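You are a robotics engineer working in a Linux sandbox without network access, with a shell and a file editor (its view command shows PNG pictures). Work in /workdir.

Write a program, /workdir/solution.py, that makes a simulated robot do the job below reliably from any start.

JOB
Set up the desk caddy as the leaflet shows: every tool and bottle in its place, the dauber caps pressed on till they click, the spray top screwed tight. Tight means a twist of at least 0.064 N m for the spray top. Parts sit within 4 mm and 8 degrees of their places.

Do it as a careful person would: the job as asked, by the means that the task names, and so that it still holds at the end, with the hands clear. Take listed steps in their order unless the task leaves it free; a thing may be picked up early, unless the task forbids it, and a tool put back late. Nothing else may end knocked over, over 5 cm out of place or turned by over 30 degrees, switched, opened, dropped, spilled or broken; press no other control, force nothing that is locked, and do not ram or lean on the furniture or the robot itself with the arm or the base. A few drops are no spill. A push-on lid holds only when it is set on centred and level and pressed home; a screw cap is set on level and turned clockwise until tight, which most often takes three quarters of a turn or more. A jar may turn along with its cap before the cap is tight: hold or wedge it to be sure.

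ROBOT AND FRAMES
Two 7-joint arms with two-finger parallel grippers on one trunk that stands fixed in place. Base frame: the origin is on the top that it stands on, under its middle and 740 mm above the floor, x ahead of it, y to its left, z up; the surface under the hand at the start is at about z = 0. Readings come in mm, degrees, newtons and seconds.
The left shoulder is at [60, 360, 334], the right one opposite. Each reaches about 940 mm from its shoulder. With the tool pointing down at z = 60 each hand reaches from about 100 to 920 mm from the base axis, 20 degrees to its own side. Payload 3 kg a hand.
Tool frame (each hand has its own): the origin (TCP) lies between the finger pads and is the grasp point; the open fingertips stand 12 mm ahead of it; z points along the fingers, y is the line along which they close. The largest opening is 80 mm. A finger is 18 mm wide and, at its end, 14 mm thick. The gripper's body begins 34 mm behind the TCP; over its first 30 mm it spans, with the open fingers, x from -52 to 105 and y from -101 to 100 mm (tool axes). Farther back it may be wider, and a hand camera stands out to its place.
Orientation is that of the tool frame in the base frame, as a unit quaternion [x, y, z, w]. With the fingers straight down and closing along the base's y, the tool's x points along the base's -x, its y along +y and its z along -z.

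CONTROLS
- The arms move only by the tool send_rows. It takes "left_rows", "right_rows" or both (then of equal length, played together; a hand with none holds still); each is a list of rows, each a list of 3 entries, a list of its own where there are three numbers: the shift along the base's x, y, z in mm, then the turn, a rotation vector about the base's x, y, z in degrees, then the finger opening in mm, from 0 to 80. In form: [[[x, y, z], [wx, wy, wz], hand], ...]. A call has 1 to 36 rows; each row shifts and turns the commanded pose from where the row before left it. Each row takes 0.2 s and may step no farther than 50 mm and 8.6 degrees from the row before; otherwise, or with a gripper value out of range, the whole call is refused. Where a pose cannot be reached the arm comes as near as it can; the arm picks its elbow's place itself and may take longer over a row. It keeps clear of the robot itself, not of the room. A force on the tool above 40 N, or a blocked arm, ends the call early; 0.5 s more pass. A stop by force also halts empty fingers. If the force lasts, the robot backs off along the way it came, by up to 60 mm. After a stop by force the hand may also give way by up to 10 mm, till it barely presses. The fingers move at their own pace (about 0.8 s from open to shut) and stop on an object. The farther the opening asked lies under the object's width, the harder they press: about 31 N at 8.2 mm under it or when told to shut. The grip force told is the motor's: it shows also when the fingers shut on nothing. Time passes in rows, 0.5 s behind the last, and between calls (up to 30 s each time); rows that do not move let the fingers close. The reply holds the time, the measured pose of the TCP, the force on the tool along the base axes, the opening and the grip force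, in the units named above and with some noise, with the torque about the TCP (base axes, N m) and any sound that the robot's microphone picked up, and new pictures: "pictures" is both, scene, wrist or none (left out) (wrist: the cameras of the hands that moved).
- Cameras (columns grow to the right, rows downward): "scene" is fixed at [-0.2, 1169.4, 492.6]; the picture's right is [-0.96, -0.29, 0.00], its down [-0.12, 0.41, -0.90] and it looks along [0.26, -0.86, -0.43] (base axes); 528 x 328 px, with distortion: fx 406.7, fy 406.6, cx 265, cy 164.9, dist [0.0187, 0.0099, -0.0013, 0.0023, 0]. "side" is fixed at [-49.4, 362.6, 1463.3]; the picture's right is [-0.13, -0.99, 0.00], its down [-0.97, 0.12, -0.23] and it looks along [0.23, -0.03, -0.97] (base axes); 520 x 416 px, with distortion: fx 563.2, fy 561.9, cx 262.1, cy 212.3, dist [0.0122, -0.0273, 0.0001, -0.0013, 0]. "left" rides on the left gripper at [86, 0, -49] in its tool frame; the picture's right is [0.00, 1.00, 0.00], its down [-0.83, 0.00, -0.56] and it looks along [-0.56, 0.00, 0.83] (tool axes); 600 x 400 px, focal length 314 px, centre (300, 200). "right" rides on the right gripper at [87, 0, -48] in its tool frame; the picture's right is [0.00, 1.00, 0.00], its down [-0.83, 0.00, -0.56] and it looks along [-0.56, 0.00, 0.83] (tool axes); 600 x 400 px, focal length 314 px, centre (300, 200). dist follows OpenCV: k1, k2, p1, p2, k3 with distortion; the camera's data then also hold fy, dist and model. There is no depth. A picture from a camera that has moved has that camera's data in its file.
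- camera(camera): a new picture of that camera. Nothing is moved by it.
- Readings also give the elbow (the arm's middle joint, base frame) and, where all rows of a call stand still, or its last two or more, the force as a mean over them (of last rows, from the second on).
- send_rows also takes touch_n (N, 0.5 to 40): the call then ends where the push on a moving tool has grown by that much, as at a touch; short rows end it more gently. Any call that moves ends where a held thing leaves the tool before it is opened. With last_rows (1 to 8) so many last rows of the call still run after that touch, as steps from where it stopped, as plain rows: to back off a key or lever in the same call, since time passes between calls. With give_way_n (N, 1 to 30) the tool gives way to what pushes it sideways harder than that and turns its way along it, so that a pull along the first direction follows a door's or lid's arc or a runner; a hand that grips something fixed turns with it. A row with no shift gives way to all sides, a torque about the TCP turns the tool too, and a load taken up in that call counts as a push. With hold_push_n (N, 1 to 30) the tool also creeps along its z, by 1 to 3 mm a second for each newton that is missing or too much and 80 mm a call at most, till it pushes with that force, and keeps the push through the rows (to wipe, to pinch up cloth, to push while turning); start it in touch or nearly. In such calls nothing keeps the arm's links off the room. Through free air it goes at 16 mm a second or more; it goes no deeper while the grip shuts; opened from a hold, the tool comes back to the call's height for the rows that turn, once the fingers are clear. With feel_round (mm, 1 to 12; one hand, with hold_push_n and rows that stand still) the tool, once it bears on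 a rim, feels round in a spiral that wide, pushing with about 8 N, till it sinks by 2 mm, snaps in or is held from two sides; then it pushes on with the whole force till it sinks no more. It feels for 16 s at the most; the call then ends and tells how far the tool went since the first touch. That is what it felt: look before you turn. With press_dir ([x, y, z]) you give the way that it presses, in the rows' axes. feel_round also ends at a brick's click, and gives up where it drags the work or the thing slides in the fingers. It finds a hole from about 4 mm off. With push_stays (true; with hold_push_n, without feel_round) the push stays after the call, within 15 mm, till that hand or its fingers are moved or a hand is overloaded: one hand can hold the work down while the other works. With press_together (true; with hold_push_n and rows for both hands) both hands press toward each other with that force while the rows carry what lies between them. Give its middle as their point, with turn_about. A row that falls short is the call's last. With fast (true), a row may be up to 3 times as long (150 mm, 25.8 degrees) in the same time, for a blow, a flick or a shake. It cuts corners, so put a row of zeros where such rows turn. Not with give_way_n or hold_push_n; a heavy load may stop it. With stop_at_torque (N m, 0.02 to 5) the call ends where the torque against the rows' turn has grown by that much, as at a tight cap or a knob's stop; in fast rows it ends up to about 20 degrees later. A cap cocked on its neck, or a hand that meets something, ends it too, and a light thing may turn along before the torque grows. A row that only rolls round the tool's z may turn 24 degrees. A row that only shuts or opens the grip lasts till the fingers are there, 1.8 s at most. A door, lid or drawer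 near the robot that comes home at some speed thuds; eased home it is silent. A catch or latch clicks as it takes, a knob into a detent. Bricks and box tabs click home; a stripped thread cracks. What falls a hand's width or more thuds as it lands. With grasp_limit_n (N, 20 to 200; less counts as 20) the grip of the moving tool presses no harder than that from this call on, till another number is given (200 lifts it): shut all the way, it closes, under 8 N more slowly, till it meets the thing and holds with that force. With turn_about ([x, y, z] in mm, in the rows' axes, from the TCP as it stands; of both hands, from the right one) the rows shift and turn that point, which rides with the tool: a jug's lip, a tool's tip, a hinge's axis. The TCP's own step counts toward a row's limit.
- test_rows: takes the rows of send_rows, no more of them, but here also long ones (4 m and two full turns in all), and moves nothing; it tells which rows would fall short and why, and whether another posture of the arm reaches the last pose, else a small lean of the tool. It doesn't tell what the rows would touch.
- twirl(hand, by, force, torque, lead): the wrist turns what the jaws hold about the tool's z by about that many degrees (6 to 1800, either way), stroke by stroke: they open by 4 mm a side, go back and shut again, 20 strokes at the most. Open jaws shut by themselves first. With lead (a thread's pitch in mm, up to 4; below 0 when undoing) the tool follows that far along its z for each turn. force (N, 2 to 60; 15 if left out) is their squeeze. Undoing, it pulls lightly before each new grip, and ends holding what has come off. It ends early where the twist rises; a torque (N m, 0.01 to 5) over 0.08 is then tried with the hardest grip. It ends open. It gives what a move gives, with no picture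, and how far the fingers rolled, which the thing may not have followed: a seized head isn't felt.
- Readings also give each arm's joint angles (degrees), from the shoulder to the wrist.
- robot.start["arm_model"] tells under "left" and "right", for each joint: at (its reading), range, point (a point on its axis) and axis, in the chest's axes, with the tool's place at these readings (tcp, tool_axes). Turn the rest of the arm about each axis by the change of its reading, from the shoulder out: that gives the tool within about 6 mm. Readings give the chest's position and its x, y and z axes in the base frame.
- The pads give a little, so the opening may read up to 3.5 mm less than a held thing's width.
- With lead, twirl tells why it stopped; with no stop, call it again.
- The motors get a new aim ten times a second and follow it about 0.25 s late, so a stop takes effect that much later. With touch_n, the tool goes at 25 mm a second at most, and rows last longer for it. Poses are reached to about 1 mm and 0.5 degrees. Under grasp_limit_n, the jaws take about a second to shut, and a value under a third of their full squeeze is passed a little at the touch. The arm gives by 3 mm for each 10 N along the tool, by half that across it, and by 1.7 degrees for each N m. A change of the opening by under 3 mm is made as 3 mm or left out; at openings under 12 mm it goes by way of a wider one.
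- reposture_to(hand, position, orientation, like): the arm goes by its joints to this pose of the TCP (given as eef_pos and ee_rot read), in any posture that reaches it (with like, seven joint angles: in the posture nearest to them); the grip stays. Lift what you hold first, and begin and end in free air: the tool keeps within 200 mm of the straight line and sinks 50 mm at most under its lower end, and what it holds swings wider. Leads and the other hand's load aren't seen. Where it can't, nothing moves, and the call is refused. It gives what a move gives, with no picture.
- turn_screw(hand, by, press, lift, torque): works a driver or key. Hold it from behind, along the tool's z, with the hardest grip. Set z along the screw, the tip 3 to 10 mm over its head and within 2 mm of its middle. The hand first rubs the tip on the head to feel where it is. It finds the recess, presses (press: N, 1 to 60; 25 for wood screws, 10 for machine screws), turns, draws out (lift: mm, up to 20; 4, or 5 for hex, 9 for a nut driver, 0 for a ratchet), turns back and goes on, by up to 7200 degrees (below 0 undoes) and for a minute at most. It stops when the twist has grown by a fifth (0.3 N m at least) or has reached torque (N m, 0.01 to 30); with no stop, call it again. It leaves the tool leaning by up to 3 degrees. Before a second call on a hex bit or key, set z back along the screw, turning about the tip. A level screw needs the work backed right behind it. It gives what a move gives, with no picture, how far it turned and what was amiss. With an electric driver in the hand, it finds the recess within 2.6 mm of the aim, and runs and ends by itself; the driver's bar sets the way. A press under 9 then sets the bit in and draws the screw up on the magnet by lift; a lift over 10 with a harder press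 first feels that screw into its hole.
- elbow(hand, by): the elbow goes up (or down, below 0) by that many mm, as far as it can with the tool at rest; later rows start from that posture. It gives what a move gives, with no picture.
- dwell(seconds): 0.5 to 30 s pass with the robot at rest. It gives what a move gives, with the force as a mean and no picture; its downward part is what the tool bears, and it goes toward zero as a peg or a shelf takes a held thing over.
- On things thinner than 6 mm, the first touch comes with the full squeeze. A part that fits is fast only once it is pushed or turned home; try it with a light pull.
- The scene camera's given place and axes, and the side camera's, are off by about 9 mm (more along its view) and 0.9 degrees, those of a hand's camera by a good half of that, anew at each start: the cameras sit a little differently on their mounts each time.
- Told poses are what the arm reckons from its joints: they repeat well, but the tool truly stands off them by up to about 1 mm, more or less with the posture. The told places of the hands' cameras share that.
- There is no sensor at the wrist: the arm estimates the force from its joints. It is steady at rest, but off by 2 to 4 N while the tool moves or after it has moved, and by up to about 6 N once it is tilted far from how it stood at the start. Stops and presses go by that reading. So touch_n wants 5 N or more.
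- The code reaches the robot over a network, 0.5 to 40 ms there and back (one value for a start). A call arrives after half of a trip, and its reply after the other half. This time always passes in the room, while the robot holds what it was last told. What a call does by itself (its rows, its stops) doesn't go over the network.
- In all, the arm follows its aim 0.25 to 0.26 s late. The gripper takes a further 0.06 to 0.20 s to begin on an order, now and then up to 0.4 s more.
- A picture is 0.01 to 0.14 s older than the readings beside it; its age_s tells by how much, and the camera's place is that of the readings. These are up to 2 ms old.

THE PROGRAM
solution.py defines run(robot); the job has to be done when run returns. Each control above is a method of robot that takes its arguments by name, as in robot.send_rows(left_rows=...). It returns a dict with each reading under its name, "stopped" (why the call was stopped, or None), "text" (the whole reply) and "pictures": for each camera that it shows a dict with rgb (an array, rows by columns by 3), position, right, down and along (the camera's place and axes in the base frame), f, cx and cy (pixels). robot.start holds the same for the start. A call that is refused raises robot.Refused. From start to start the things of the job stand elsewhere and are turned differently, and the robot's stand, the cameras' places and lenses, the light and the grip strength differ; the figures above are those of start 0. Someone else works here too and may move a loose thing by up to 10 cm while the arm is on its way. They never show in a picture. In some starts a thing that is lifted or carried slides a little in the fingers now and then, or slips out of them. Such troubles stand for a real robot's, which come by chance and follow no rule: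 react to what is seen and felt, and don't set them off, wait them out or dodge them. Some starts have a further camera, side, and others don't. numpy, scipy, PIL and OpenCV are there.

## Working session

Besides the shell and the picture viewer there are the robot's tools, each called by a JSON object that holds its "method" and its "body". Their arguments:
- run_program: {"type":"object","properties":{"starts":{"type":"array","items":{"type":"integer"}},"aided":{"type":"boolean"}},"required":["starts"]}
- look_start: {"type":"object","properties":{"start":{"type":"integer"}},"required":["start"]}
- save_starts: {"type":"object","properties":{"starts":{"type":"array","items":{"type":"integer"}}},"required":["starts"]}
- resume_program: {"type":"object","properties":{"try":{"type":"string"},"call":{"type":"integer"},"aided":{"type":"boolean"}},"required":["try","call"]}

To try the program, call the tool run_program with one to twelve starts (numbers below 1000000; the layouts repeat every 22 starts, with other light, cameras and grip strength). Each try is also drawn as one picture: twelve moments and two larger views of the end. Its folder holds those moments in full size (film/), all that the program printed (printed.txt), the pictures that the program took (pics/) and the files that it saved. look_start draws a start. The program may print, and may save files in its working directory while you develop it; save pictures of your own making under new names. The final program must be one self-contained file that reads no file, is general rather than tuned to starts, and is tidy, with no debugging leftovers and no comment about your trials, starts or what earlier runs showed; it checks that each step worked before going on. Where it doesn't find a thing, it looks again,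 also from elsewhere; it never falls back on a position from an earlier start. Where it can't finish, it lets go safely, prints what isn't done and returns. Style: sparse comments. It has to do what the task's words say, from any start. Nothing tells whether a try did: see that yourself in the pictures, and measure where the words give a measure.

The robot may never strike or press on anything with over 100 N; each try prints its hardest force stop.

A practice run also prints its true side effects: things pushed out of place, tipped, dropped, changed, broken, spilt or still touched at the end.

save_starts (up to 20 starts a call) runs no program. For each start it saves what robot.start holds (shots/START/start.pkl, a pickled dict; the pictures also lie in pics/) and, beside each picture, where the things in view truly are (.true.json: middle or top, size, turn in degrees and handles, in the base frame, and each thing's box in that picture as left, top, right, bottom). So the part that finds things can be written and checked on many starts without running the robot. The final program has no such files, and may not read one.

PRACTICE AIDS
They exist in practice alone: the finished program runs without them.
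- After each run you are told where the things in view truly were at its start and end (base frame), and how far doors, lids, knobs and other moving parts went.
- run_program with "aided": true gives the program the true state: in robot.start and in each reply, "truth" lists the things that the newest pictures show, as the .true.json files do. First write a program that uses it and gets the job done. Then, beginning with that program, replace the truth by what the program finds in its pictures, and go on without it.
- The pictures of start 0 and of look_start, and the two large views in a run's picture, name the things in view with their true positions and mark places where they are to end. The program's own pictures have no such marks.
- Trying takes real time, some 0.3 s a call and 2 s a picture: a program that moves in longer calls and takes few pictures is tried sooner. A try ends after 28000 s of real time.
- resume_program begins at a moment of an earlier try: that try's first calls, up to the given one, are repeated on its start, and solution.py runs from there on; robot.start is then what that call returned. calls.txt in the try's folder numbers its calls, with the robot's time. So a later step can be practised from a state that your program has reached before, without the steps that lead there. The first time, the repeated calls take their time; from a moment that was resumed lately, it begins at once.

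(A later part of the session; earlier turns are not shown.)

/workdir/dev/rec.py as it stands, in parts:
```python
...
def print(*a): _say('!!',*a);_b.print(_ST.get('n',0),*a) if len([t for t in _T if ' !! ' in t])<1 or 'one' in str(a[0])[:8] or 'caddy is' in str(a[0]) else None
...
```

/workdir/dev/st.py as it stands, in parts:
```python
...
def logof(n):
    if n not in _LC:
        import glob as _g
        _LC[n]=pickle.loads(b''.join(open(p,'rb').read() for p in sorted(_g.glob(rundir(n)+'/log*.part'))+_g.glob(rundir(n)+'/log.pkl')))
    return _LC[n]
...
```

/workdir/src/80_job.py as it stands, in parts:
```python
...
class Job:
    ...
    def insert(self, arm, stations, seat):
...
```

```bash
cd /workdir && cat src/50_arm.py src/70_pilot.py
```

```text
# ---------------------------------------------------------------- arms

# Boxes in the tool's frame; a finger's y counts outward from its pad.
FINGER = np.array([((-9, 0, -4), (9, 14.5, 12)), ((-10, 0, -12), (10, 18, -4)), ((-10, 0, -20), (10, 22, -12)),
                   ((-11, 2, -34), (11, 27, -20))], float)
PALM = np.array([((-21, -102, -50), (21, 102, -34)), ((-26, -102, -75), (26, 102, -50)),
                 ((-32, -102, -105), (32, 102, -75)), ((-52, -18, -86), (-20, 18, -42)),
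                 ((82, -16, -54), (99, 16, -46)), ((72, -16, -64), (106, 16, -54)), ((72, -16, -88), (111, 16, -64)),
                 ((20, -8, -100), (75, 8, -60))], float)
FINGER_OUTLINE = np.array([(side * x, y, z) for side in (-1, 1) for x, y, z in (
    (9, 0, 12), (9, 14, 12), (9, 0, -6), (11, 20, -6), (12, 4, -30), (15, 60, -34))], float)
ROUND = unit(np.array([way for way in product((-1.0, 0, 1), repeat=3) if any(way)]))
EYE = Pose((86, 0, -49), ry(-34.2))

Station = namedtuple("Station", "cost tool posture strain")
Grip = namedtuple("Grip", "pose width opening cost play", defaults=[4.5])


class Setback(Exception):
    """A step that didn't go as planned."""


class Impasse(Setback):
    """A step that won't go better if it is tried again."""


class NoWay(Setback):
    """A move that the arm can't make."""


class Bump(Setback):
    """The hand or its load met something at this place."""

    def __init__(self, arm):
        super().__init__(f"the {arm.name} hand met something")
        self.place = arm.pose.p


class Dropped(Setback):
    def __init__(self, arm):
        super().__init__(f"it slipped out of the {arm.name} hand")
        self.arm = arm


def finger_boxes(opening):
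    one = FINGER + (0, opening / 2, 0)
    return np.vstack([one, np.sort(one * (1, -1, 1), axis=1)])


def within(boxes, points, margin):
    points = points[..., None, :]
    return ((points > boxes[:, 0] - margin) & (points < boxes[:, 1] + margin)).all(-1).any(-1)


def box_cloud(boxes, step):
    clouds = []
    for low, high in boxes:
        axes = [np.linspace(a, b, int(np.ceil((b - a) / step)) + 1) for a, b in zip(low, high)]
        grid = np.stack(np.meshgrid(*axes), -1).reshape(-1, 3)
        clouds.append(grid[((grid == low) | (grid == high)).any(1)])
    cloud = np.vstack(clouds)
    return cloud[~within(boxes, cloud, -0.5)].astype(np.float32)


@cache
def finger_cloud(opening):
    return box_cloud(finger_boxes(opening), 9)


PALM_CLOUD = box_cloud(PALM, 14)


def grip_at(shape, pose, width, cost):
    """A grip whose opening also lets the fingers rise past a round thing's head."""
    body = shape.parts[0]
    head = 0 if shape.order else 2 * body.half[body.z > pose.p[2]].max(initial=0)
    return Grip(pose, width, min(80, 2 * round(max(width + 10, head + 5, 16) / 2)), cost)


def backed(tool, by):
    return tool.shifted(-by * tool.R[:, 2])


class Arm:
    def __init__(self, name, robot, readings):
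        self.name, self.robot, self.readings = name, robot, readings
        self.chain = Chain(robot.start["arm_model"][name], np.array(robot.start["chest position"]))
        self.camera, self.opening = Camera(), 80.0
        self.held = self.hold = self.taken = self.slid = None
        self.heard, self.trail, self.refused, self.balks = "", [], [], 0
        self.side = np.sign(self.chain.shoulder[1])
        self.berth, self.far_berth = (self.station_towards(bearing * self.side) for bearing in (70, 150))

    def station_towards(self, bearing):
        tool = Pose(self.chain.shoulder * (1, 1, 0) + rz(bearing) @ (420, 0, 380), tool_axes(bearing))
        return Station(0.0, tool, self.chain.postures(tool.p[None], tool.R[None])[0][0, 0], 0.0)

    def reading(self, name):
        return np.array(self.readings[f"{self.name}_{name}"], float)

    @property
    def pose(self):
        return Pose(self.reading("eef_pos"), Rotation.from_quat(self.reading("ee_rot")).as_matrix())

    @property
    def posture(self):
        return self.reading("joint angles")

    @property
    def width(self):
        return float(self.reading("width"))

    def at(self, station):
        return norm(self.pose.p - station.tool.p) < 30

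    @property
    def parked(self):
        return self.at(self.berth) or self.at(self.far_berth)

    def load(self):
        """Points over what it holds, and over where that may have slid to, in the tool's frame."""
        holds = (self.hold, self.slid or self.hold) if self.held else ()
        return np.vstack([np.zeros((0, 3)), *(hold(self.held.shape.points[::25]) for hold in holds)])

    def cloud(self, opening=None):
        """Points over the hand and its load, with the fingers as they are and at this opening."""
        widths = {round(self.width), round(self.width if opening is None else opening)}
        return np.vstack([PALM_CLOUD, *map(finger_cloud, widths), self.load()]).astype(np.float32)

    def screens(self):
        """The corners of each box that the hand is made of."""
        boxes = np.vstack([PALM, finger_boxes(self.width)])
        return [self.pose(list(product(*box.T))) for box in boxes]

    def link_screens(self):
        """Points round each ball of the arm's links."""
        balls = self.chain.balls(self.posture[None])[0]
        return [ball + 0.85 * radius * ROUND for ball, radius in zip(balls, LINK_BALLS[:, 4])]

    def sees(self, point):
        x, y, z = (self.pose @ EYE).inv()(point)
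        return abs(x) < 0.55 * z and abs(y) < 0.85 * z

    def call(self, control, **arguments):
        reply = getattr(self.robot, control)(**arguments)
        self.readings.update(reply)
        self.heard += str(reply.get("heard", ""))
        if self.held:
            self.held.pose = self.pose @ self.hold
        return reply

    def rows(self, start, pose, mm, degrees=8.0):
        n = steps_between(start, pose, mm, degrees)
        return [[((pose.p - start.p) / n).tolist(), (rotvec(pose.R @ start.R.T) / n).tolist(), self.opening]] * n

    def still(self, count):
        return [[[0, 0, 0], [0, 0, 0], self.opening]] * count

    def send(self, rows, pictures=None, **options):
        for first in range(0, len(rows), 36):
            wanted = {"pictures": pictures} if pictures and first + 36 >= len(rows) else {}
            reply = self.call("send_rows", **{f"{self.name}_rows": rows[first:first + 36]}, **wanted, **options)
            if reply["stopped"]:
                break
        self.mind_load(reply)
        return reply

    def mind_load(self, reply):
        if self.held and "left the tool" in (reply["stopped"] or ""):
            raise Dropped(self)

    def can_glide(self, *path):
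        rows = [row for a, b in zip([self.pose, *path], path) for row in self.rows(a, b, 900, 90)]
        return "fall short" not in self.robot.test_rows(**{f"{self.name}_rows": rows})["text"]

    def glide(self, *path, mm=40.0, opening=None, look=False):
        """Moves through free air, with a new opening after the first leg; gives the camera's view there if asked."""
        rows = []
        for a, b in zip([self.pose, *path], path):
            rows += self.rows(a, b, mm)
            self.trail.append((a, None))
            self.opening = self.opening if opening is None else opening
        reply = self.send(rows + self.still(2 * look), "wrist" if look else None)
        if reply["stopped"]:
            raise Bump(self)
        if path and norm(self.pose.p - path[-1].p) > 8:
            raise NoWay(f"the {self.name} hand falls short")
        return self.view(reply) if look else None

    def retrace(self):
        """Goes back along its trail."""
        for by_rows, stops in groupby(self.trail[::-1], lambda stop: stop[1] is None):
            if by_rows:
                self.glide(*(tool for tool, _ in stops))
            elif not all(self.swing(*stop, piecemeal=True) for stop in stops):
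                raise NoWay(f"the {self.name} hand can't go back")

    def look(self):
        return self.glide(look=True)

    def view(self, reply):
        fingers = [self.pose((FINGER_OUTLINE + (0, self.width / 2, 0)) * (1, side, 1)) for side in (-1, 1)]
        view = View(reply["pictures"][self.name], self.camera, fingers)
        view.tool = self.pose
        return view

    def feel(self, *legs, force=8.0):
        """Goes to each (pose, mm a row) till it touches something; tells whether it did."""
        starts = [self.pose, *(pose for pose, _ in legs)]
        rows = [row for start, (pose, mm) in zip(starts, legs) for row in self.rows(start, pose, mm, 2)]
        return bool(self.send(rows + self.still(1), touch_n=force)["stopped"])

    @property
    def push(self):
        return self.reading("contact_force")[2]

    def bear(self, force, turn=0.0, **options):
        """Turns about the vertical, and sinks or rises by what brings its push nearer to this force."""
        sink = np.clip(0.08 * (force - self.push), -2, 1.5)
        if self.send([[[0, 0, -sink / 2], [0, 0, turn / 2], self.opening]] * 2, **options)["stopped"]:
            raise Bump(self)

    def set_fingers(self, opening):
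        self.opening = float(np.clip(opening, 0, 80))
        self.send(self.still(1))

    def grasp(self, thing, hold, grip):
        """Shuts the fingers on a thing that should be at this pose in the tool's frame."""
        self.set_fingers(0)
        if abs(self.width + 0.5 - grip.width) > grip.play:
            raise Setback(f"the {self.name} hand shut to {self.width:.0f} mm, not {grip.width:.0f}")
        level = rz(heading(self.pose.R[:, 1]) - 90)
        self.held, self.hold, self.taken = thing, hold, (hold, Pose(R=self.pose.R.T @ level))
        self.heard, self.slid, self.balks, thing.host = "", None, 0, None

    def grip(self):
        return grip_at(self.held.shape, self.hold.inv(), self.width + 0.5, 0.0)

    def ease(self):
        """Takes the push off the tool."""
        for _ in range(3):
            if self.push > 5:
                self.send([[[0, 0, 0.22 * (self.push - 2)], [0, 0, 0], self.opening]] * 2)

    def let_go(self, opening):
        self.held = None
        self.set_fingers(opening)

    def reposture(self, tool, posture):
        """The reply, or None if the robot finds no way."""
        with suppress(self.robot.Refused):
            return self.call("reposture_to", hand=self.name, position=tool.p.tolist(), like=posture.tolist(),
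                             orientation=Rotation.from_matrix(tool.R).as_quat().tolist())

    def swing(self, tool, posture, piecemeal=False):
        """Goes by the joints, or in pieces if the robot won't do it in one; tells whether it got there."""
        start = self.pose, self.posture
        reply = self.reposture(tool, posture)
        if not reply:
            return piecemeal and self.swing_in_pieces(tool, posture)
        self.trail.append(start)
        self.mind_load(reply)
        if reply["stopped"]:
            bump = Bump(self)
            self.reposture(*start)
            raise bump
        return True

    def swing_in_pieces(self, tool, posture):
        q = np.linspace(self.posture, posture, 2 + int(apart(self.posture, posture) // 150))[1:]
        for stop, way in zip([*map(Pose, *self.chain.tool(q))][:-1] + [tool], q):
            if not self.swing(stop, way):
                if not self.can_glide(stop):
                    self.refused.append(way)
                    return False
                self.glide(stop)
        return True
# ---------------------------------------------------------------- getting about

Route = namedtuple("Route", "cost station rise swings sink")
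# the room that a way by the joints keeps: to a joint's end, the arm's base, the other arm and the things
AMPLE = np.array([6.0, 20, 50, 24])


class Router:
    """Finds ways for one arm from where it is."""

    def __init__(self, planner, arm, opening):
        self.planner, self.arm, self.beside = planner, arm, planner.other(arm).posture
        self.relief, self.cloud = planner.world.relief(arm.held), arm.cloud(opening)[::2]
        self.kit = planner.world.kit_relief(arm.held)
        self.rises = self.perches(arm.pose, arm.posture)

    def low_routes(self, stations, hover):
        """Ways by rows, no higher than need be."""
        arm, cloud, relief = self.arm, self.cloud, self.relief
        start, share = arm.pose, np.linspace(0, 1, 13)
        routes, paths = [], []
        for station in stations:
            goal = station.tool
            short = twist(goal.R @ start.R.T)
            for sweep in (short, short - 360 * np.sign(short)):
                if abs(sweep) > 300:
                    continue
                R = rz(sweep * share) @ rotmat(share[:, None] * rotvec(rz(-sweep) @ goal.R @ start.R.T)) @ start.R
                around = cloud @ R.transpose(0, 2, 1)
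                for bulge in (0, 90, 200, -90):
                    p = start.p + share[:, None] * (goal.raised(hover).p - start.p)
                    p[:, 0] += bulge * np.sin(np.pi * share)
                    swept = around + p[:, None]
                    kit = self.kit.height(swept, 24)
                    needs = [((np.maximum(relief.height(swept, margin), kit) - around[..., 2]).max() + 22, price)
                             for margin, price in ((24, 0), (8, 2), (4, 5))]
                    price, cruise = min((price + need / 60, need) for need, price in needs)
                    if cruise < 480:
                        p[:, 2] = np.maximum(p[:, 2], cruise)
                        cost = station.cost - station.strain + price + abs(sweep) / 150 + abs(bulge) / 120
                        across = [Pose(*pose) for pose in zip(p, R)]
                        routes.append(Route(cost, station, [across[0], *across, across[-1], goal.raised(hover)], (), ()))
                        paths.append([start.towards(across[0], 0.5), *across,
                                      *(across[-1].towards(goal, s) for s in (0.35, 0.7, 1))])
        if not routes:
            return []
        q, strain = np.tile(arm.posture, (len(routes), 1)), []
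        for poses in zip(*paths):
            q, ok = arm.chain.solve(q, np.array([a.p for a in poses]), np.array([a.R for a in poses]), 4)
            strain.append(self.planner.strain(arm, q, relief, self.beside) + np.where(ok, 0, np.inf))
        strain = 0.7 * strain[-1] + 0.3 * np.max(strain, 0)
        return [route._replace(cost=route.cost + s) for route, s in zip(routes, strain) if np.isfinite(s)]

    def leeway(self, q):
        """The room that each posture leaves, as in AMPLE."""
        chain, hand, k = self.arm.chain, np.full(len(q), -np.inf), np.arange(len(q))
        (p, R), balls = chain.tool(q), chain.balls(q)
        points = self.cloud @ R.transpose(0, 2, 1).astype(np.float32) + p[:, None].astype(np.float32)
        for margin in (24, 14, 8, 4, 0):
            k = k[hand[k] < margin]
            above = (points[k, :, 2] - self.relief.height(points[k], margin)).min(1)
            hand[k] = np.maximum(hand[k], np.minimum(margin, 0.6 * above))
        gaps = own_gap(balls, self.relief), self.planner.gap_between(self.arm, balls, self.beside)
        return np.minimum(AMPLE, np.c_[(chain.slack(q), *gaps, hand)])

    def perches(self, pose, posture):
        """The poses and postures straight above this one that leave the hand most room."""
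        tools, q = [pose], posture[None]
        for z in np.arange(pose.p[2] + 25, 430, 25):
            higher, ok = self.arm.chain.solve(q[-1:], pose.at_height(z).p[None], pose.R[None], 4)
            if not ok[0]:
                break
            tools, q = [*tools, pose.at_height(z)], np.vstack([q, higher])
        room = self.leeway(q)
        reached = np.logical_and.accumulate((room > np.minimum(room[0], AMPLE * 0.6) - 1)[:, :3].all(1))
        best = np.flatnonzero(reached & (room[:, 3] >= room[reached, 3].max()))
        return [(tools[k], q[k]) for k in best[::-2] if all(apart(q[k], bad) > 60 for bad in self.arm.refused) or k == 0]

    def passage(self, ends):
        """A test of straight ways by the joints. Near the ends it puts up with as little room as these have."""
        least, up = self.leeway(ends) - AMPLE / 20, self.arm.pose.R[2]
        level = min(0.6, (self.arm.chain.tool(ends)[1][:, 2] @ up).min() - 0.3) if self.arm.held else -2
        refused = np.reshape(self.arm.refused, (-1, 7))

        def free(q):
            far = apart(q[:, None], ends)
            need = np.minimum(AMPLE, (least + AMPLE * np.maximum(0, far - 40)[..., None] / 400).min(1))
            shunned = (apart(q[:, None], refused) < np.minimum(far.min(1, keepdims=True), 250)).any(1)
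            return (self.leeway(q) >= need).all(1) & (self.arm.chain.tool(q)[1][:, 2] @ up > level) & ~shunned

        def clear(a, b):
            a, b = np.broadcast_arrays(a, b)
            ok, pieces = free(b), 2
            while (k := np.flatnonzero(ok & (apart(a, b) > 10 * pieces))).size:
                shares = np.arange(1, pieces, 2)[:, None, None] / pieces
                ok[k] = free((a[k] + shares * (b - a)[k]).reshape(-1, 7)).reshape(-1, len(k)).all(0)
                pieces *= 2
            return ok

        return clear

    def search(self, starts, goals, clear):
        """Grows ways at random from both ends till two of them meet; gives the postures on it, or None."""
        chain, trees = self.arm.chain, [[[q] for q in ends] for ends in (starts, goals)]
        for side in (0, 1) * 25:
            tips, others = (np.array([way[-1] for way in trees[k]]) for k in (side, 1 - side))
            u = DICE.random((3, 90, 1))
            aims = starts[0] + (1.4 * u[0] - 0.2) * (goals[0] - starts[0])
            raised = aims * (1, 0, 0, 0, 0, 0, 1) + (0, -20, 0, 135, 0, 65, 0) + np.outer(aims[:, 2], (0.7, 0, 0, 0, 0, 0, 0))
            aims += np.sqrt(u[1]) * (raised - aims) + DICE.normal(0, 25, aims.shape)
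            k = apart(aims[:, None], tips).argmin(1)
            k[::2] = DICE.integers(len(tips), size=45)
            aims[::2] = tips[k[::2]] + DICE.normal(0, 40, (45, 7))
            aims = np.clip(aims, chain.low + (8, 8, 8, 30, 8, 8, 8), chain.high - 8) - tips[k]
            new = tips[k] + aims * np.minimum(1, 30 * 40 ** u[2] / apart(aims, 0)[:, None])
            ways = [[*trees[side][i], q] for i, q, ok in zip(k, new, clear(tips[k], new)) if ok]
            if ways:
                new = np.array([way[-1] for way in ways])
                k = (apart(new[:, None], others) * DICE.uniform(1, 1.5, (len(new), len(others)))).argmin(1)
                whole = [way + trees[1 - side][i][::-1] for way, i, ok in zip(ways, k, clear(new, others[k])) if ok]
                if whole:
                    return np.array(min(whole, key=lambda way: apart(np.diff(way, axis=0), 0).sum()))[::1 - 2 * side]
                trees[side] += ways
        return None

    def hops(self, a, b):
        """The way by the joints from a to b, cut at (pose, posture) into pieces that keep near a straight line.

        Where the arm is cramped they are short, so that the robot doesn't choose a way of its own."""
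        chain, q = self.arm.chain, np.linspace(a, b, 9)
        (p, R), balls = chain.tool(q), chain.balls(q)
        straight = norm(p - np.linspace(p[0], p[-1], 9)).max() < 170 and p[:, 2].min() > p[[0, -1], 2].min() - 30
        cramped = (chain.slack(q).min() < 12 or ball_gaps(balls, balls, BALL_LINKS >= 5, BALL_LINKS <= 2).min() < 80
                   or self.planner.gap_between(self.arm, balls, self.beside).min() < 90)
        if straight and not (cramped and apart(a, b) > 260):
            return [(Pose(p[-1], R[-1]), b)]
        return self.hops(a, q[4]) + self.hops(q[4], b)

    def high_route(self, station, hover, searching):
        """A way by the joints, above everything, which ends in the station's own posture."""
        above = station.tool.raised(hover)
        q = self.arm.chain.solve(station.posture[None], above.p[None], above.R[None], 5)[0][0]
        sinks = self.perches(above, q)
        if not self.rises or not sinks:
            return None
        starts, goals = (np.array([q for _, q in perches]) for perches in (self.rises, sinks))
        clear = self.passage(np.vstack([starts, goals]))
        height = 150 if self.arm.held else 250
        pairs = sorted(product(self.rises, sinks), key=lambda pair: sum(abs(tool.p[2] - height) for tool, _ in pair))
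        pairs = np.array([(a, b) for (_, a), (_, b) in pairs])
        way = next(iter(pairs[clear(pairs[:, 0], pairs[:, 1])]), None)
        way = self.search(starts, goals, clear) if way is None and searching else way
        if way is None:
            return None
        rise, stops, turns = self.rises[apart(starts, way[0]).argmin()][0], [], 0
        while len(way) > 1:
            skip = 1 + np.flatnonzero(clear(way[:1], way[1:])).max(initial=0)
            stops, way, turns = stops + self.hops(way[0], way[skip]), way[skip:], turns + 1.3
        return Route(station.cost + (10 if self.arm.held else 4) + turns, station, [rise], stops, [above])

    def routes(self, stations, hover, by_rows, by_joints):
        now = self.arm.pose.R
        near = sorted(stations, key=lambda s: s.cost + norm(rotvec(s.tool.R @ now.T)) / 120)
        routes = self.low_routes(near[:by_rows * (5 if by_joints else 30)], hover)
        for station in stations[:3 * by_joints]:
            if station.cost + 5 < min((route.cost for route in routes), default=np.inf):
                routes += filter(None, [self.high_route(station, hover, not routes)])
        return sorted(routes, key=lambda route: route.cost)


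class Pilot:
    def __init__(self, planner):
        self.planner = planner

    def park(self, arm, far=False):
        berth = arm.far_berth if far else arm.berth
        if abs(arm.posture - berth.posture).max() > 15:
            self.travel(arm, [berth], alone=False, by_rows=False)

    def make_way(self, arm, stations):
        """Parks the other arm, and this one first if that is needed for it."""
        other = self.planner.other(arm)
        balls = arm.chain.balls(np.array([arm.posture, *(station.posture for station in stations[:2])]))
        near, far = (self.planner.crowding(arm, balls, berth.posture) for berth in (other.berth, other.far_berth))
        for order in ([], [arm]):
            with suppress(NoWay):
                for first in order:
                    self.park(first)
                return self.park(other, far=(near > far + FAR_COST).any())

    def travel(self, arm, stations, hover=0.0, opening=None, alone=True, by_rows=True):
        """Takes the hand to hover over the best of these stations that it finds a way to, and gives that station."""
        if alone and stations:
            self.make_way(arm, stations)
        arm.refused.clear()
        for ways in ((by_rows, True), (True, False), (False, True), (True, False), (False, True), (True, True)):
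            routes = Router(self.planner, arm, opening).routes(stations, hover, *ways)[:6]
            route = next((route for route in routes
                          if arm.can_glide(*route.rise, *([] if route.swings else [route.station.tool]))), None)
            failed = [route.station] if route else stations[:3 * ways[1]]
            if route:
                arm.glide(*route.rise, opening=opening)
                if not route.swings:
                    return route.station
                if not all(arm.swing(*stop, piecemeal=True) for stop in route.swings):
                    continue
                if arm.can_glide(*route.sink, route.station.tool):
                    arm.glide(*route.sink, opening=opening)
                    return route.station
            self.planner.barred += [(arm, station.tool) for station in failed]
            stations = [s for s in stations if not any(alike(s.tool.p, s.tool.R, bad.tool) for bad in failed)] or stations
        self.planner.barred.append((arm, stations[0].tool))
        raise NoWay(f"the {arm.name} hand finds no way there")
```

```bash
cd /workdir && cat src/75_lookout.py
```

```text
# ---------------------------------------------------------------- looking

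CERTAIN, SURE, LIKELY = 0.45, 0.38, 0.15
SURVEY = [(440, y) for y in (665, 475, 285, 95)] + [(200, y) for y in (95, 285, 475, 665)]


def around(point, by):
    return np.maximum(point[:2] - by, DESK[0]), np.minimum(point[:2] + by, DESK[1])


class Lookout:
    def __init__(self, pilot):
        self.pilot, self.planner = pilot, pilot.planner
        self.world, self.arms = self.planner.world, self.planner.arms
        self.hunches = []

    def backdrop(self, arm):
        """The robot's own parts, where this arm's camera might take them for something else."""
        screens = arm.link_screens()[:17] + self.planner.other(arm).link_screens()
        return screens + [part.corners.reshape(-1, 3) for part in SHAPES["mast"].parts]

    def survey(self, scatter=0):
        """Pictures of the whole desk from above, by one arm after the other."""
        views = []
        for arm in self.arms:
            for x, y in SURVEY + DICE.uniform(-scatter, scatter, (len(SURVEY), 2)):
                for yaw in (0, -35, 35, -70):
                    R = tool_axes(yaw * arm.side, 34 if x < 320 else 28 - scatter / 5)
                    tool = Pose((x, y * arm.side, 420) - R @ EYE.p, R)
                    q, ok = (v[0] for v in arm.chain.postures(tool.p[None], R[None]))
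                    ok &= arm.chain.slack(q) > 4
                    if ok.any() and arm.swing(tool, q[ok.argmax()]):
                        views.append(arm.look().without(*self.backdrop(arm), edge=1))
                        break
            arm.swing(arm.berth.tool, arm.berth.posture)
        return views

    def look_at(self, point, distances, taken=(), arms=None, alone=True):
        """A new view of a point, by the free hand that has it easiest."""
        options = []
        for arm in arms or self.planner.free_arms():
            stations = self.planner.viewpoints(arm, point, distances, taken, alone)
            if stations:
                options.append((stations[0].cost + 2 * arm.parked, arm, stations))
        if not options:
            raise NoWay("there is nowhere to look from")
        _, arm, stations = min(options, key=lambda option: option[0])
        self.pilot.travel(arm, stations, opening=80, alone=alone)
        return arm.look()

    def calibrate(self, views, *slacks):
        caddy, cameras = self.world["caddy"], [arm.camera for arm in self.arms]
        for slack in slacks:
            caddy.pose, _ = fit(caddy.shape, caddy.pose, views, (10, 10, 0, 0, 0, 5), slack=slack, cameras=cameras)
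            for camera in cameras:
                place_by_fingers([view for view in views if view.camera is camera][:8])

    def take_stock(self, scatter):
        """Finds the caddy, learns on it how the cameras sit, and finds all the rest."""
        world, caddy = self.world, self.world["caddy"]
        for arm in self.arms:
            out = (arm.pose.p - arm.chain.shoulder) * (1, 1, 0)
            with suppress(NoWay):
                arm.glide(arm.pose.shifted(min(0, 450 - norm(out)) * unit(out)).at_height(380))
        for arm in self.arms:
            arm.swing(arm.berth.tool, arm.berth.posture)
        for more in (0, 50):
            views = self.survey(min(scatter + more, 60))
            if self.find_caddy(views) and self.find_leaflet(views):
                break
        if caddy.pose is None:
            raise Setback("the caddy is nowhere to be seen")
        world.map_clutter(views)
        for arm in self.arms[::-1]:
            close = []
            for _ in range(2):
                with suppress(NoWay):
                    close.append(self.look_at(caddy.pose(UP * 30), (240, 460), close, [arm]))
            views += close
            self.calibrate(views, 3, 1.5)
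        self.find_all(views)

    def find_caddy(self, views):
        world, caddy = self.world, self.world["caddy"]
        caddy.pose, sure = world.find(caddy, views)
        if sure > LIKELY:
            self.calibrate(views, 10, 6)
            either_way = [world.settle(caddy, caddy.pose @ flat_pose(0, 0, 0, yaw), views, BARE, 14)[0] for yaw in (0, 180)]
            caddy.pose, sure = max((world.settle(caddy, pose, views, BARE) for pose in either_way), key=lambda found: found[1])
            self.calibrate(views, 6, 3, 2)
        caddy.pose = caddy.pose if sure > 0.25 else None
        return sure > 0.25

    def find_leaflet(self, views):
        leaflet, y = self.world["leaflet"], self.world["caddy"].pose.p[1]
        pose, sure = self.world.find(leaflet, views, ((400, y - 300), (800, y + 300)))
        if sure > SURE:
            fits = [fit(leaflet.shape, pose @ Pose((aside, 0, 0)), views, (8, 8, 0.3, 0.1, 0.1, 2), slack=10)
                    for aside in range(-80, 81, 8)]
            leaflet.pose = max(fits, key=lambda fitted: fitted[1])[0]
            self.world.wall = leaflet.pose(leaflet.shape.corners)[:, 0].max()
        return sure > SURE

    def find_all(self, views):
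        world = self.world
        for name in (*STANDS, "cup", *WELLS, *CAPS, "spray top"):
            thing = world[name]
            if thing.pose is None:
                pose, sure = world.find(thing, views, shape=LOADED.get(name))
                thing.pose = pose if sure > SURE else None
                for rider, place in STANDS.get(name, {}).items() if thing.pose else ():
                    pose, sure = world.settle(world[rider], thing.pose @ place, views, world.relief(clutter=False), 2)
                    if sure > LIKELY:
                        world[rider].pose, world[rider].host = pose, thing
        world.map_clutter(views)
        for thing in world.things.values():
            if thing.pose is not None:
                world.explain_clutter(thing)

    def sight(self, thing, views, enough=CERTAIN):
        """Tells whether the views show the thing about where it should be, and notes exactly where."""
        relief = self.world.relief(thing, clutter=False)
        pose, sure = self.world.settle(thing, thing.pose, views, relief)
        if not sure:
            # With no clear edge in sight, the colours have to tell.
            like, seen = self.world.likeness(thing, thing.pose, views, relief)
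            pose, sure = thing.pose, 0.6 * like * (seen > 0.1)
        if sure > enough:
            self.world.move(thing, pose)
            thing.doubted = False
            if thing.kind == "cup" and thing.seated and abs(twist(pose.R @ self.world.seat(thing).R.T)) > 6:
                thing.host = None
        return sure > enough

    def audit(self, view):
        """Notes what the view should show and doesn't."""
        world = self.world
        for thing in world.things.values():
            loose = thing.host is None and thing.pose is not None and all(arm.held is not thing for arm in self.arms)
            if loose and thing.name != "leaflet" and norm(thing.centre - view.pose.p) < 450:
                like, seen = world.likeness(thing, thing.pose, [view], world.relief(thing, clutter=False))
                thing.doubted |= bool(seen > 0.2 and like < LIKELY)

    def spot(self, thing, views, area):
        """Looks for a thing in the views: where it was, on its stand, or standing or lying anywhere in the area."""
        world = self.world
        if thing.pose is not None:
            if self.sight(thing, views):
                return True
            stand = thing.host if thing.host and thing.host.name in STANDS else None
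            if stand and self.spot(stand, views, area) and self.sight(thing, views, LIKELY):
                return True
        best, sure, self.hunches = None, SURE, []
        for floor, tilt in product((0, 30, 20, 14, FLOOR) if thing.name in SEATS else (0,), thing.shape.rests):
            shape = LOADED.get(thing.name) if thing.pose is None else None
            pose, surer = world.find(thing, views, area, [thing.shape.resting(tilt, floor)], shape)
            if surer > sure:
                best, sure = pose, 1.1 * surer
            elif surer > 0.2 and floor == 0:
                self.hunches.append(pose(thing.shape.centre))
        if thing.pose is not None and self.sight(thing, views, LIKELY if best is None else sure - 0.12):
            return True
        if best is not None:
            world.place(thing, best)
        return best is not None

    def search_near(self, thing, near):
        """Looks for a thing round a place from several sides; tells whether it is there."""
        views = []
        for reach in (150, 200, 300):
            with suppress(NoWay):
                views.append(self.look_at(near * (1, 1, 0), (120 + reach, 300 + reach), views))
            if len(views) > 1 and self.spot(thing, views, around(near, reach + thing.shape.reach)):
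                for other in self.world.things.values():
                    if other.doubted:
                        self.sight(other, views)
                return True
        return False

    def seek(self, thing):
        """Looks for a thing where it was last or should be, then all over the desk, then closely at what is like it."""
        world = self.world
        for name, load in STANDS.items():
            if thing.name in load and thing.pose is None and thing.last_place is None:
                if world[name].pose is None:
                    self.seek(world[name])
                thing.pose, thing.host = world[name].pose @ load[thing.name], world[name]
        near = thing.last_place if thing.pose is None else thing.centre
        if near is not None and self.search_near(thing, near):
            return
        for arm in self.arms:
            self.pilot.park(arm)
        if not self.spot(thing, self.survey(50), DESK) and not any(self.search_near(thing, at) for at in self.hunches):
            world.lose(thing, near)
            raise Impasse(f"the {thing.name} is nowhere to be seen")

    def check_hold(self, arm, views, over_seat=False):
        """Measures how the thing sits in the fingers. The hand's own camera mostly just suspects that it has slid."""
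        thing, (hold, level), own = arm.held, arm.taken, views[0].camera is arm.camera
        frame, relief = arm.pose @ level, self.world.relief(thing, *self.world.riders(thing), clutter=False)
        long = thing.kind in TOOLS
        if own and long and not over_seat:
            return

        def fitted(pose, sigma):
            pose, support = fit(thing.shape, pose, views, sigma, frame, relief.hides, 2.0 if own else 3.0)
            return pose, support * self.world.likeness(thing, pose, views, relief)[0]

        sigma = (2, 1.5, 2, 0.7, 1.5, 0.7) if not own else (0.4, 0.2, 0.6, 0.3 + 0.4 * long, 0.4 + long, 0.3)
        pose, sure = fitted(arm.pose @ hold, sigma)
        slid, _ = polish(thing.shape, pose, views, (10, 0.5, 10, 0.5, 8, 0.5), frame, rounds=7, count=200)
        slid, surer = fitted(slid, (3, 0.2 if own else 1.5, 3, 0.3, 3, 0.3))
        far = norm(slid(thing.shape.corners) - pose(thing.shape.corners)).max() > 4
        arm.slid = arm.pose.inv() @ slid if far and surer > sure + (0.12 if own else 0.04) else None
        if arm.slid and (not own or long or arm.balks > 1):
            pose, sure, arm.taken, arm.slid = slid, surer, (arm.slid, level), None
        if sure < 0.1 and arm.width < 2:
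            raise Dropped(arm)
        if thing.kind == "ruler" and thing.last_place is not None:
            turn = pose.inv() @ by_ticks(pose, views, relief, in_hand=True)
            pose, arm.taken = pose @ turn, (arm.taken[0] @ turn, level)
        arm.hold, thing.pose = arm.pose.inv() @ pose, pose

    def caddy_in(self, views, held):
        """The caddy's pose as these views have it, with their cameras' errors."""
        caddy = self.world["caddy"]
        hidden = self.world.relief(held, caddy, clutter=False).hides
        views = [view.without(held.pose(held.shape.points[::5])) for view in views]
        return fit(caddy.shape, caddy.pose, views, (2, 2, 1, 0.3, 0.3, 1), hidden=hidden, slack=2.0)[0]

    def witness(self, arm):
        """Views by the other hand of what this one holds over its seat, brought in line with each other."""
        views, other = [], self.planner.other(arm)
        other.trail.clear()
        for _ in range(3):
            with suppress(NoWay):
                if len(views) < 2:
                    view = self.look_at(arm.held.pose.p, (220, 520), views, [other], alone=False)
                    views.append(view.without(*arm.screens(), edge=3))
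        with suppress(NoWay):
            other.retrace()
        for view in views[1:]:
            view.told = self.caddy_in(views[:1], arm.held) @ self.caddy_in([view], arm.held).inv() @ view.told
        return views

    def sight_seat(self, thing, seat, views):
        """Where the held thing would sit in this seat, as the views show it, or None if they don't."""
        world, caddy = self.world, self.world["caddy"]
        host, views = world[seat.host], [view.without(thing.pose(thing.shape.points[::5])) for view in views]
        if host.name in STANDS:
            return host.pose @ seat.place if self.sight(host, views, LIKELY) else None
        if not self.sight(caddy, views, LIKELY):
            return None
        pose = self.caddy_in(views, thing)
        if host is not caddy:
            relief, sigma = world.relief(thing, host, clutter=False), (1, 1, 0.1, 0.05, 0.05, 3 * host.shape.order)
            pose = fit(host.shape, pose @ caddy.pose.inv() @ host.pose, views, sigma, hidden=relief.hides, slack=2)[0]
            like, seen = world.likeness(host, pose, views, relief)
            if seen > 0.05 and like < LIKELY:
                return None
        pose = pose @ seat.place
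        return flat_pose(*pose.p, twist(pose.R))

    def inspect(self):
        """Looks the caddy over, and doubts what doesn't show in its seat."""
        world, views = self.world, []
        for _ in range(3):
            with suppress(NoWay):
                views.append(self.look_at(world["caddy"].pose(UP * 40), (280, 420), views))
        for thing in world.things.values():
            if thing.seated:
                like, seen = world.likeness(thing, thing.pose, views, world.relief(thing, clutter=False))
                thing.doubted = bool(seen > 0.1 and like < 2 * LIKELY)
```

```bash
cd /workdir && cat dev/tr.py dev/cl.py dev/st.py dev/sv.py && python dev/tr.py 044_start406 600 800 | cut -c1-200
```

```text
"""tr.py run [lo hi] : compact trace (steps only without a range)"""
import sys,glob,re
run=sorted(glob.glob('/workdir/runs/'+sys.argv[1]+'*'))[-1];lo,hi=map(int,sys.argv[2:4]) if len(sys.argv)>3 else (0,10**6)
seen={};n=0
for l in open(run+'/trace.txt'):
    m=re.match(r'(\d+) t\d+ (.*)',l)
    if not m:
        if "Error" in l and "dev cap" not in l: print(l.rstrip()[:150])
        continue
    i,t=int(m[1]),m[2]
    if not lo<=i<=hi or (len(sys.argv)<4 and t.startswith('  ') and 'odd' not in t): continue
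    k=(i,t);seen[k]=seen.get(k,0)+1
    if seen[k]==1:
        print(i,re.sub(r'\s+',' ',t)[:170]);n+=1
        if n>=70: print('...');break
"""cl.py run lo hi : the calls, with how they ended"""
import sys; sys.path.insert(0,'/workdir/dev')
from st import *
L=logof(sys.argv[1])
for i in range(int(sys.argv[2]),int(sys.argv[3])+1):
    r=L[i];n,k=r['call']
    if n=='test_rows': continue
    h=k.get('hand') or ('left' if 'left_rows' in k else 'right')
    if 'refused' in r: print(i,n,'REFUSED',np.round(k['position']).tolist(),np.round(k['like']).astype(int).tolist());continue
    rows=k.get(h+'_rows');d=rows and np.sum([x[0] for x in rows],0).round().tolist()
    T=tpose(r,h)
    print(i,n[:4],h[0],d or np.round(k.get('position',0)).tolist(),len(rows or ()),'->',T.p.round().tolist(),'z',T.R[:,2].round(2).tolist(),'q',np.round(r[h+'_joint angles']).astype(int).tolist(),'w',r[h+'_width'],'F',np.round(r[h+'_contact_force']).astype(int).tolist(),(r['stopped'] or '')[:110])
from v import *
class _R:
    class Refused(Exception): pass
    def test_rows(s,**k): return {'text':''}
_LC={}
def rundir(n): return sorted(glob.glob('/workdir/runs/'+n+'*'))[-1]
def logof(n):
    if n not in _LC:
        import glob as _g
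        _LC[n]=pickle.loads(b''.join(open(p,'rb').read() for p in sorted(_g.glob(rundir(n)+'/log*.part'))+_g.glob(rundir(n)+'/log.pkl')))
    return _LC[n]
def state(n,i,after=False):
    """job with readings after call i and the world as before it (or before the next call)"""
    L=logof(n);r=_R();r.start=L[0];j=Job(r);rd=j.arms[0].readings
    for x in L[:i+1]: rd.update({k:v for k,v in x.items() if k!='pictures'})
    w=L[min(i+after,len(L)-1)]['world'];W=j.world;W.wall=w['wall'];P=lambda a:a and Pose(*a)
    for name,(p,h,f) in w['things'].items(): W[name].pose,W[name].host,W[name].fast=P(p),h and W[h],f
    W.clutter=np.kron(L[0]['clutter'],np.ones((5,5),np.float32));W.bulk=np.kron(L[0]['bulk'],np.ones((5,5)))>0
    for a in j.arms:
        e,t,h,hold,tk,a.opening=w['arms'][a.name];a.camera.error,a.camera.tables=P(e),(list(t) if isinstance(t,list) else [np.array(L[40]['world']['arms'][a.name][1])]*6)
        a.held,a.hold,a.taken=h and W[h],P(hold),tk and tuple(map(P,tk))
        if a.held: a.held.pose=a.pose@a.hold
    j.arm=j.view=None
    for a in j.arms:
        p=(L[i].get('pictures') or {}).get(a.name)
        if p: j.arm,j.view=a,a.view({'pictures':{a.name:{**p,'rgb':cv2.imdecode(p['rgb'],1)}}})
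    j.rec=L[i];return j
def picidx(n): return [i for i,r in enumerate(logof(n)) if i and set(r.get('pictures') or ())&set(HANDS)]
def views_of(n,lo,hi):
    out=[]
    for i in picidx(n):
        if lo<=i<=hi:
            j=state(n,i,True);out.append(j.view.without(*j.lookout.backdrop(j.arm),edge=1))
    return out
"""sv.py cols scale[/box] run:i[-j][:names] ...  draws the model's outlines (after the call's processing)"""
import sys; sys.path.insert(0,'/workdir/dev')
from st import *
ims=[];lab=[];sc,_,box=sys.argv[2].partition('/');sc=float(sc)
for a in sys.argv[3:]:
    n,i,*rest=a.split(':');lo,_,hi=i.partition('-')
    for i in [i for i in picidx(n) if int(lo)<=i<=int(hi or lo)]:
        j=state(n,i,True);W=j.world;v=j.view;held=[x.held for x in j.arms];mid=None
        im=cv2.resize(v.rgb[...,::-1],None,fx=sc,fy=sc,interpolation=cv2.INTER_CUBIC)
        for t in W.things.values():
            if t.pose is None or t.name=='leaflet' or (rest and not any(t.name.startswith(x) for x in rest[0].split(','))): continue
            if rest and t.name.startswith(rest[0].split(',')[0]): mid=(v.project(t.centre)[0]+.5)*sc
            P=outline(t.shape,t.pose,v,W.relief(*held,t,clutter=False).hides if t not in held else None)[0]
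            for u in ((v.project(P)[0]+.5)*sc).astype(int):
                if u.min()>=0: im[u[1]:u[1]+1+(sc>2.4),u[0]:u[0]+1+(sc>2.4)]=(0,0,255) if t in held else (0,255,255)
        if box:
            mid=np.clip(mid if mid is not None else (0,0),0,im.shape[1::-1]);im=cv2.getRectSubPix(im,(int(box),)*2,(int(mid[0])+.5,int(mid[1])+.5))[::-1,::-1]
        ims.append(np.ascontiguousarray(im));lab.append(f'{n[-3:]}:{i}{j.arm.name[0]}')
mosaic(ims,'/workdir/view/a.png',int(sys.argv[1]),1,lab)
600  bear [213.3 267.1 83.8] F[-2. -5. 23.] Tz0.15
604  sight spray top [-0.5 0.6 0. ] -0.0 0.61
604  screw (True, array([0.17, 0.12, 0.18, 0.18, 0.13, 0.09, 0.18, 0.26, 0.25, 0.29]))
604 take dome brush right s38 b30 y0 c14.1 at [19.9 97.2 0. ] y0.0 t0
612  travel right [ 203. -755. 380.] c0.0 q[-68, -24, -1, 136, 0, 68, 1]
617  travel left [203. 755. 380.] c0.0 q[-69, -24, -1, 136, 0, 68, 0]
627  travel right [20. 98. 76.] c0.4 q[41, 46, 58, 119, -42, 75, 21]
628  sight dome brush [-0. -0.3 0. ] 0.0 0.55
630  feel False left [ 0.2 -0.2 0.4] F[-2. 0. 0.]
632  hold [-0.4 0. -0.1] [-0. 0. -0.] like 0.87 own w 50.5 
632 put_down dome brush right [220. -20. 0.] y0.0 t0
634  travel right [220. -20. 78.] c0.0 q[9, 30, 60, 140, -48, 65, 3]
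635  hold [-0.1 0. -0.1] [-0. 0. -0.] like 0.90 own w 50.5 suspect [-3.8 -0.2 2.6]
636  feel True left [-0.4 0.3 6.7] F[-3. 1. 1.]
638  sight dome brush [-0.5 -0.2 0. ] 0.0 0.41
638  find dome brush [219.2 -19.4 0. ] y0.0 t0 0.52
638  find dome brush [191. -3.2 16.9] y66.0 t72 0.39
638  find dome brush None 0.00
638 take dome brush left s41 b45 y0 c11.5 at [219.2 -19.4 0. ] y0.0 t0
644  travel right [ 203. -755. 380.] c0.0 q[-68, -24, -2, 137, -1, 67, 0]
646  travel left [221. -19. 77.] c0.1 q[-1, 26, 52, 147, 46, 34, 38]
647  sight dome brush [1.8 0.1 0. ] 0.0 0.49
649  feel False left [-0.3 -0.1 0.2] F[-2. -2. -1.]
651  hold [-0.4 -0. 0.1] [0. 0.1 0. ] like 0.90 own w 50.5 
651 insert dome brush left s41 b45 y30 c4.3
653  travel left [213. 389. 94.] c4.3 q[-47, -5, 24, 171, 19, 59, 4]
654  hold [-0.4 -0. 0. ] [0. 0.1 0. ] like 0.85 own w 50.5 
654  sight caddy [1.3 2.5 0. ] 0.0 0.87
654  aim [ 1. 2.9 -47.2] [-0. -0.2 0. ] True
656  hold [-0.4 0. 0. ] [-0. 0.1 -0. ] like 0.86 own w 50.5 
656  sight caddy [0.1 0.1 0. ] -0.1 0.86
656  aim [ 0.5 -0.3 -36.7] [-0. -0.2 -0. ] True
657  feel False left [-0.2 0.4 0. ] F[-1. -2. -1.]
658  feel True left [ 0.4 -0.1 4.9] F[-0. -2. 0.]
660  sight dome brush [-0.1 0.4 0. ] -0.0 0.59
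660 seek cup
666  travel left [204. 755. 379.] c0.0 q[-68, -24, -2, 137, 0, 68, 0]
700  find cup None 0.00
700  find cup [ 562.1 -326.5 29.4] y-95.5 t90 0.22
700  find cup [413. 323.7 29.4] y26.8 t90 0.17
700  find cup [ 56.4 -440.4 30. ] y31.2 t0 0.23
700  find cup [ 11. -445.4 49.4] y95.4 t90 0.12
702  travel right [ 499. -263. 195.] c6.6 q[-21, 1, 46, 142, -53, 56, -47]
705  travel right [ 493. -132. 134.] c10.6 q[16, 48, 38, 104, -67, 118, -17]
706  find cup [ 519.9 -313.5 0. ] y103.0 t0 0.20
706  find cup [ 619.8 -384.8 29.4] y176.2 t90 0.22
706  find cup [ 645.2 -335.9 29.4] y122.7 t90 0.20
706  find cup None 0.00
708  travel right [ 405. -508. 315.] c9.4 q[-19, -30, -7, 151, 5, 58, -87]
709  find cup [ 519.9 -309.8 0. ] y103.8 t0 0.16
709  find cup [ 565.7 -322.5 29.4] y-98.2 t90 0.17
709  find cup [454.9 49.9 29.4] y-83.5 t90 0.21
709  find cup [511.2 39.2 30. ] y59.0 t0 0.18
709  find cup [537.4 6.7 59.4] y-87.1 t90 0.23
709  find cup [449.5 -0.7 59.4] y-84.6 t90 0.22
709  find cup [511.3 30.6 20. ] y-159.4 t0 0.18
709  find cup [495.7 4.7 49.4] y-133.3 t90 0.26
709  find cup [463.6 2.7 49.4] y-29.9 t90 0.20
709  find cup [497. 40.9 14. ] y-73.1 t0 0.19
709  find cup [543.2 5.4 43.4] y-122.6 t90 0.22
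709  find cup [518. -8.9 43.4] y33.7 t90 0.20
709  find cup [500.9 44.4 6. ] y-94.9 t0 0.19
709  find cup [549.5 19.2 35.4] y-108.1 t90 0.21
709  find cup [452. 36.7 35.4] y-79.9 t90 0.23
709 !! cup: the cup is nowhere to be seen
709 take creaser left s61 b-75 y90 c20.1 at [259.9 664.6 16.5] y-154.1 t90
714  travel right [ 204. -755. 380.] c0.0 q[-68, -24, -1, 137, -1, 68, 1]
716  travel left [287. 611. 41.] c4.6 q[-53, 13, -1, 158, -81, 14, -38]
717  sight creaser [-0.1 0.7 0. ] 0.0 0.88
719  feel False left [ 0.6 -0.5 0.5] F[ 0. -1. 1.]
...
```

```bash
cd /workdir && d=$(ls -d runs/044_start406*); ls $d | head -20; grep -n "cup" $d/trace.txt | cut -c1-150 | awk 'NR<=8 || NR>40' | head -70; python - <<'E'
import sys; sys.path.insert(0,'/workdir/dev')
from st import *
L=logof('044_start406')
for t in L[0].get('truth',[]):
    if 'cup' in t['name'] or 'caddy' in t['name']: print(t)
E
```

```text
calls.txt
film
film.png
log0.part
log1.part
log2.part
pics
printed.txt
solution.py
trace.txt
14:69 t117   find cup None 0.00
22:69 t117   find cup None 0.00
469:660 t1079 seek cup
471:700 t1129   find cup None 0.00
472:700 t1129   find cup [ 562.1 -326.5   29.4] y-95.5 t90 0.22
473:700 t1129   find cup [413.  323.7  29.4] y26.8 t90 0.17
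474:700 t1129   find cup [  56.4 -440.4   30. ] y31.2 t0 0.23
475:700 t1129   find cup None 0.00
511:709 t1158   find cup [495.7   4.7  49.4] y-133.3 t90 0.26
512:709 t1158   find cup [463.6   2.7  49.4] y-29.9 t90 0.20
513:709 t1158   find cup [497.   40.9  14. ] y-73.1 t0 0.19
514:709 t1158   find cup [543.2   5.4  43.4] y-122.6 t90 0.22
515:709 t1158   find cup [518.   -8.9  43.4] y33.7 t90 0.20
516:709 t1158   find cup [500.9  44.4   6. ] y-94.9 t0 0.19
517:709 t1158   find cup [549.5  19.2  35.4] y-108.1 t90 0.21
518:709 t1158   find cup [452.   36.7  35.4] y-79.9 t90 0.23
519:709 t1158 !! cup: the cup is nowhere to be seen
568:849 t1395 seek cup
570:889 t1452   find cup None 0.00
571:889 t1452   find cup [ 565.2 -326.3   29.4] y-91.7 t90 0.24
572:889 t1452   find cup None 0.00
573:889 t1452   find cup [ 69.3 439.1  30. ] y-89.3 t0 0.19
574:889 t1452   find cup None 0.00
575:889 t1452   find cup None 0.00
576:889 t1452   find cup None 0.00
577:889 t1452   find cup None 0.00
578:889 t1452   find cup None 0.00
579:889 t1452   find cup [ -6.  457.4  14. ] y-94.2 t0 0.07
580:889 t1452   find cup None 0.00
581:889 t1452   find cup None 0.00
582:889 t1452   find cup None 0.00
583:889 t1452   find cup None 0.00
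584:889 t1452   find cup None 0.00
587:902 t1479   find cup [ 600.  -368.3   -0. ] y47.4 t0 0.20
588:902 t1479   find cup [ 573.4 -307.9   29.4] y28.2 t90 0.18
589:902 t1479   find cup [ 581.3 -309.7   29.4] y-153.8 t90 0.18
590:902 t1479   find cup None 0.00
591:902 t1479   find cup None 0.00
592:902 t1479   find cup None 0.00
593:902 t1479   find cup None 0.00
594:902 t1479   find cup None 0.00
595:902 t1479   find cup None 0.00
596:902 t1479   find cup None 0.00
597:902 t1479   find cup None 0.00
598:902 t1479   find cup None 0.00
599:902 t1479   find cup None 0.00
600:902 t1479   find cup None 0.00
601:902 t1479   find cup None 0.00
603:905 t1486   find cup [ 592.8 -346.6    0. ] y109.8 t0 0.15
604:905 t1486   find cup [ 579.7 -309.1   29.4] y22.8 t90 0.17
605:905 t1486   find cup [ 630.8 -375.    29.4] y103.3 t90 0.16
606:905 t1486   find cup None 0.00
607:905 t1486   find cup None 0.00
608:905 t1486   find cup None 0.00
609:905 t1486   find cup None 0.00
610:905 t1486   find cup None 0.00
611:905 t1486   find cup None 0.00
612:905 t1486   find cup None 0.00
613:905 t1486   find cup None 0.00
614:905 t1486   find cup None 0.00
615:905 t1486   find cup None 0.00
616:905 t1486   find cup None 0.00
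617:905 t1486   find cup None 0.00
618:905 t1486 !! cup: the cup is nowhere to be seen
623:914 t1511 seek cup
625:954 t1568   find cup [399.2 346.9   0. ] y-66.9 t0 0.50
626:954 t1568   find cup [420.2 328.3  29.4] y-139.2 t90 0.20
627:954 t1568   find cup [434.2 345.4  29.4] y88.6 t90 0.18
628:954 t1568   find cup None 0.00
629:954 t1568   find cup None 0.00
{'name': 'desk caddy', 'centre': [253.0, 280.0, 15.0], 'size': [292.0, 156.0, 30.0], 'yaw': -90.0, 'tilt': 0, 'foot_top_z': [0.0, 30.0]}
{'name': 'spotted cup', 'centre': [395.0, 358.0, 39.0], 'size': [83.0, 57.0, 78.0], 'yaw': -67.0, 'tilt': 0, 'foot_top_z': [0.0, 78.0]}
{'name': 'caddy divider', 'centre': [371.0, 220.0, 44.0], 'size': [144.0, 3.0, 80.0], 'yaw': -88.0, 'tilt': 0, 'foot_top_z': [4.0, 84.0]}
```

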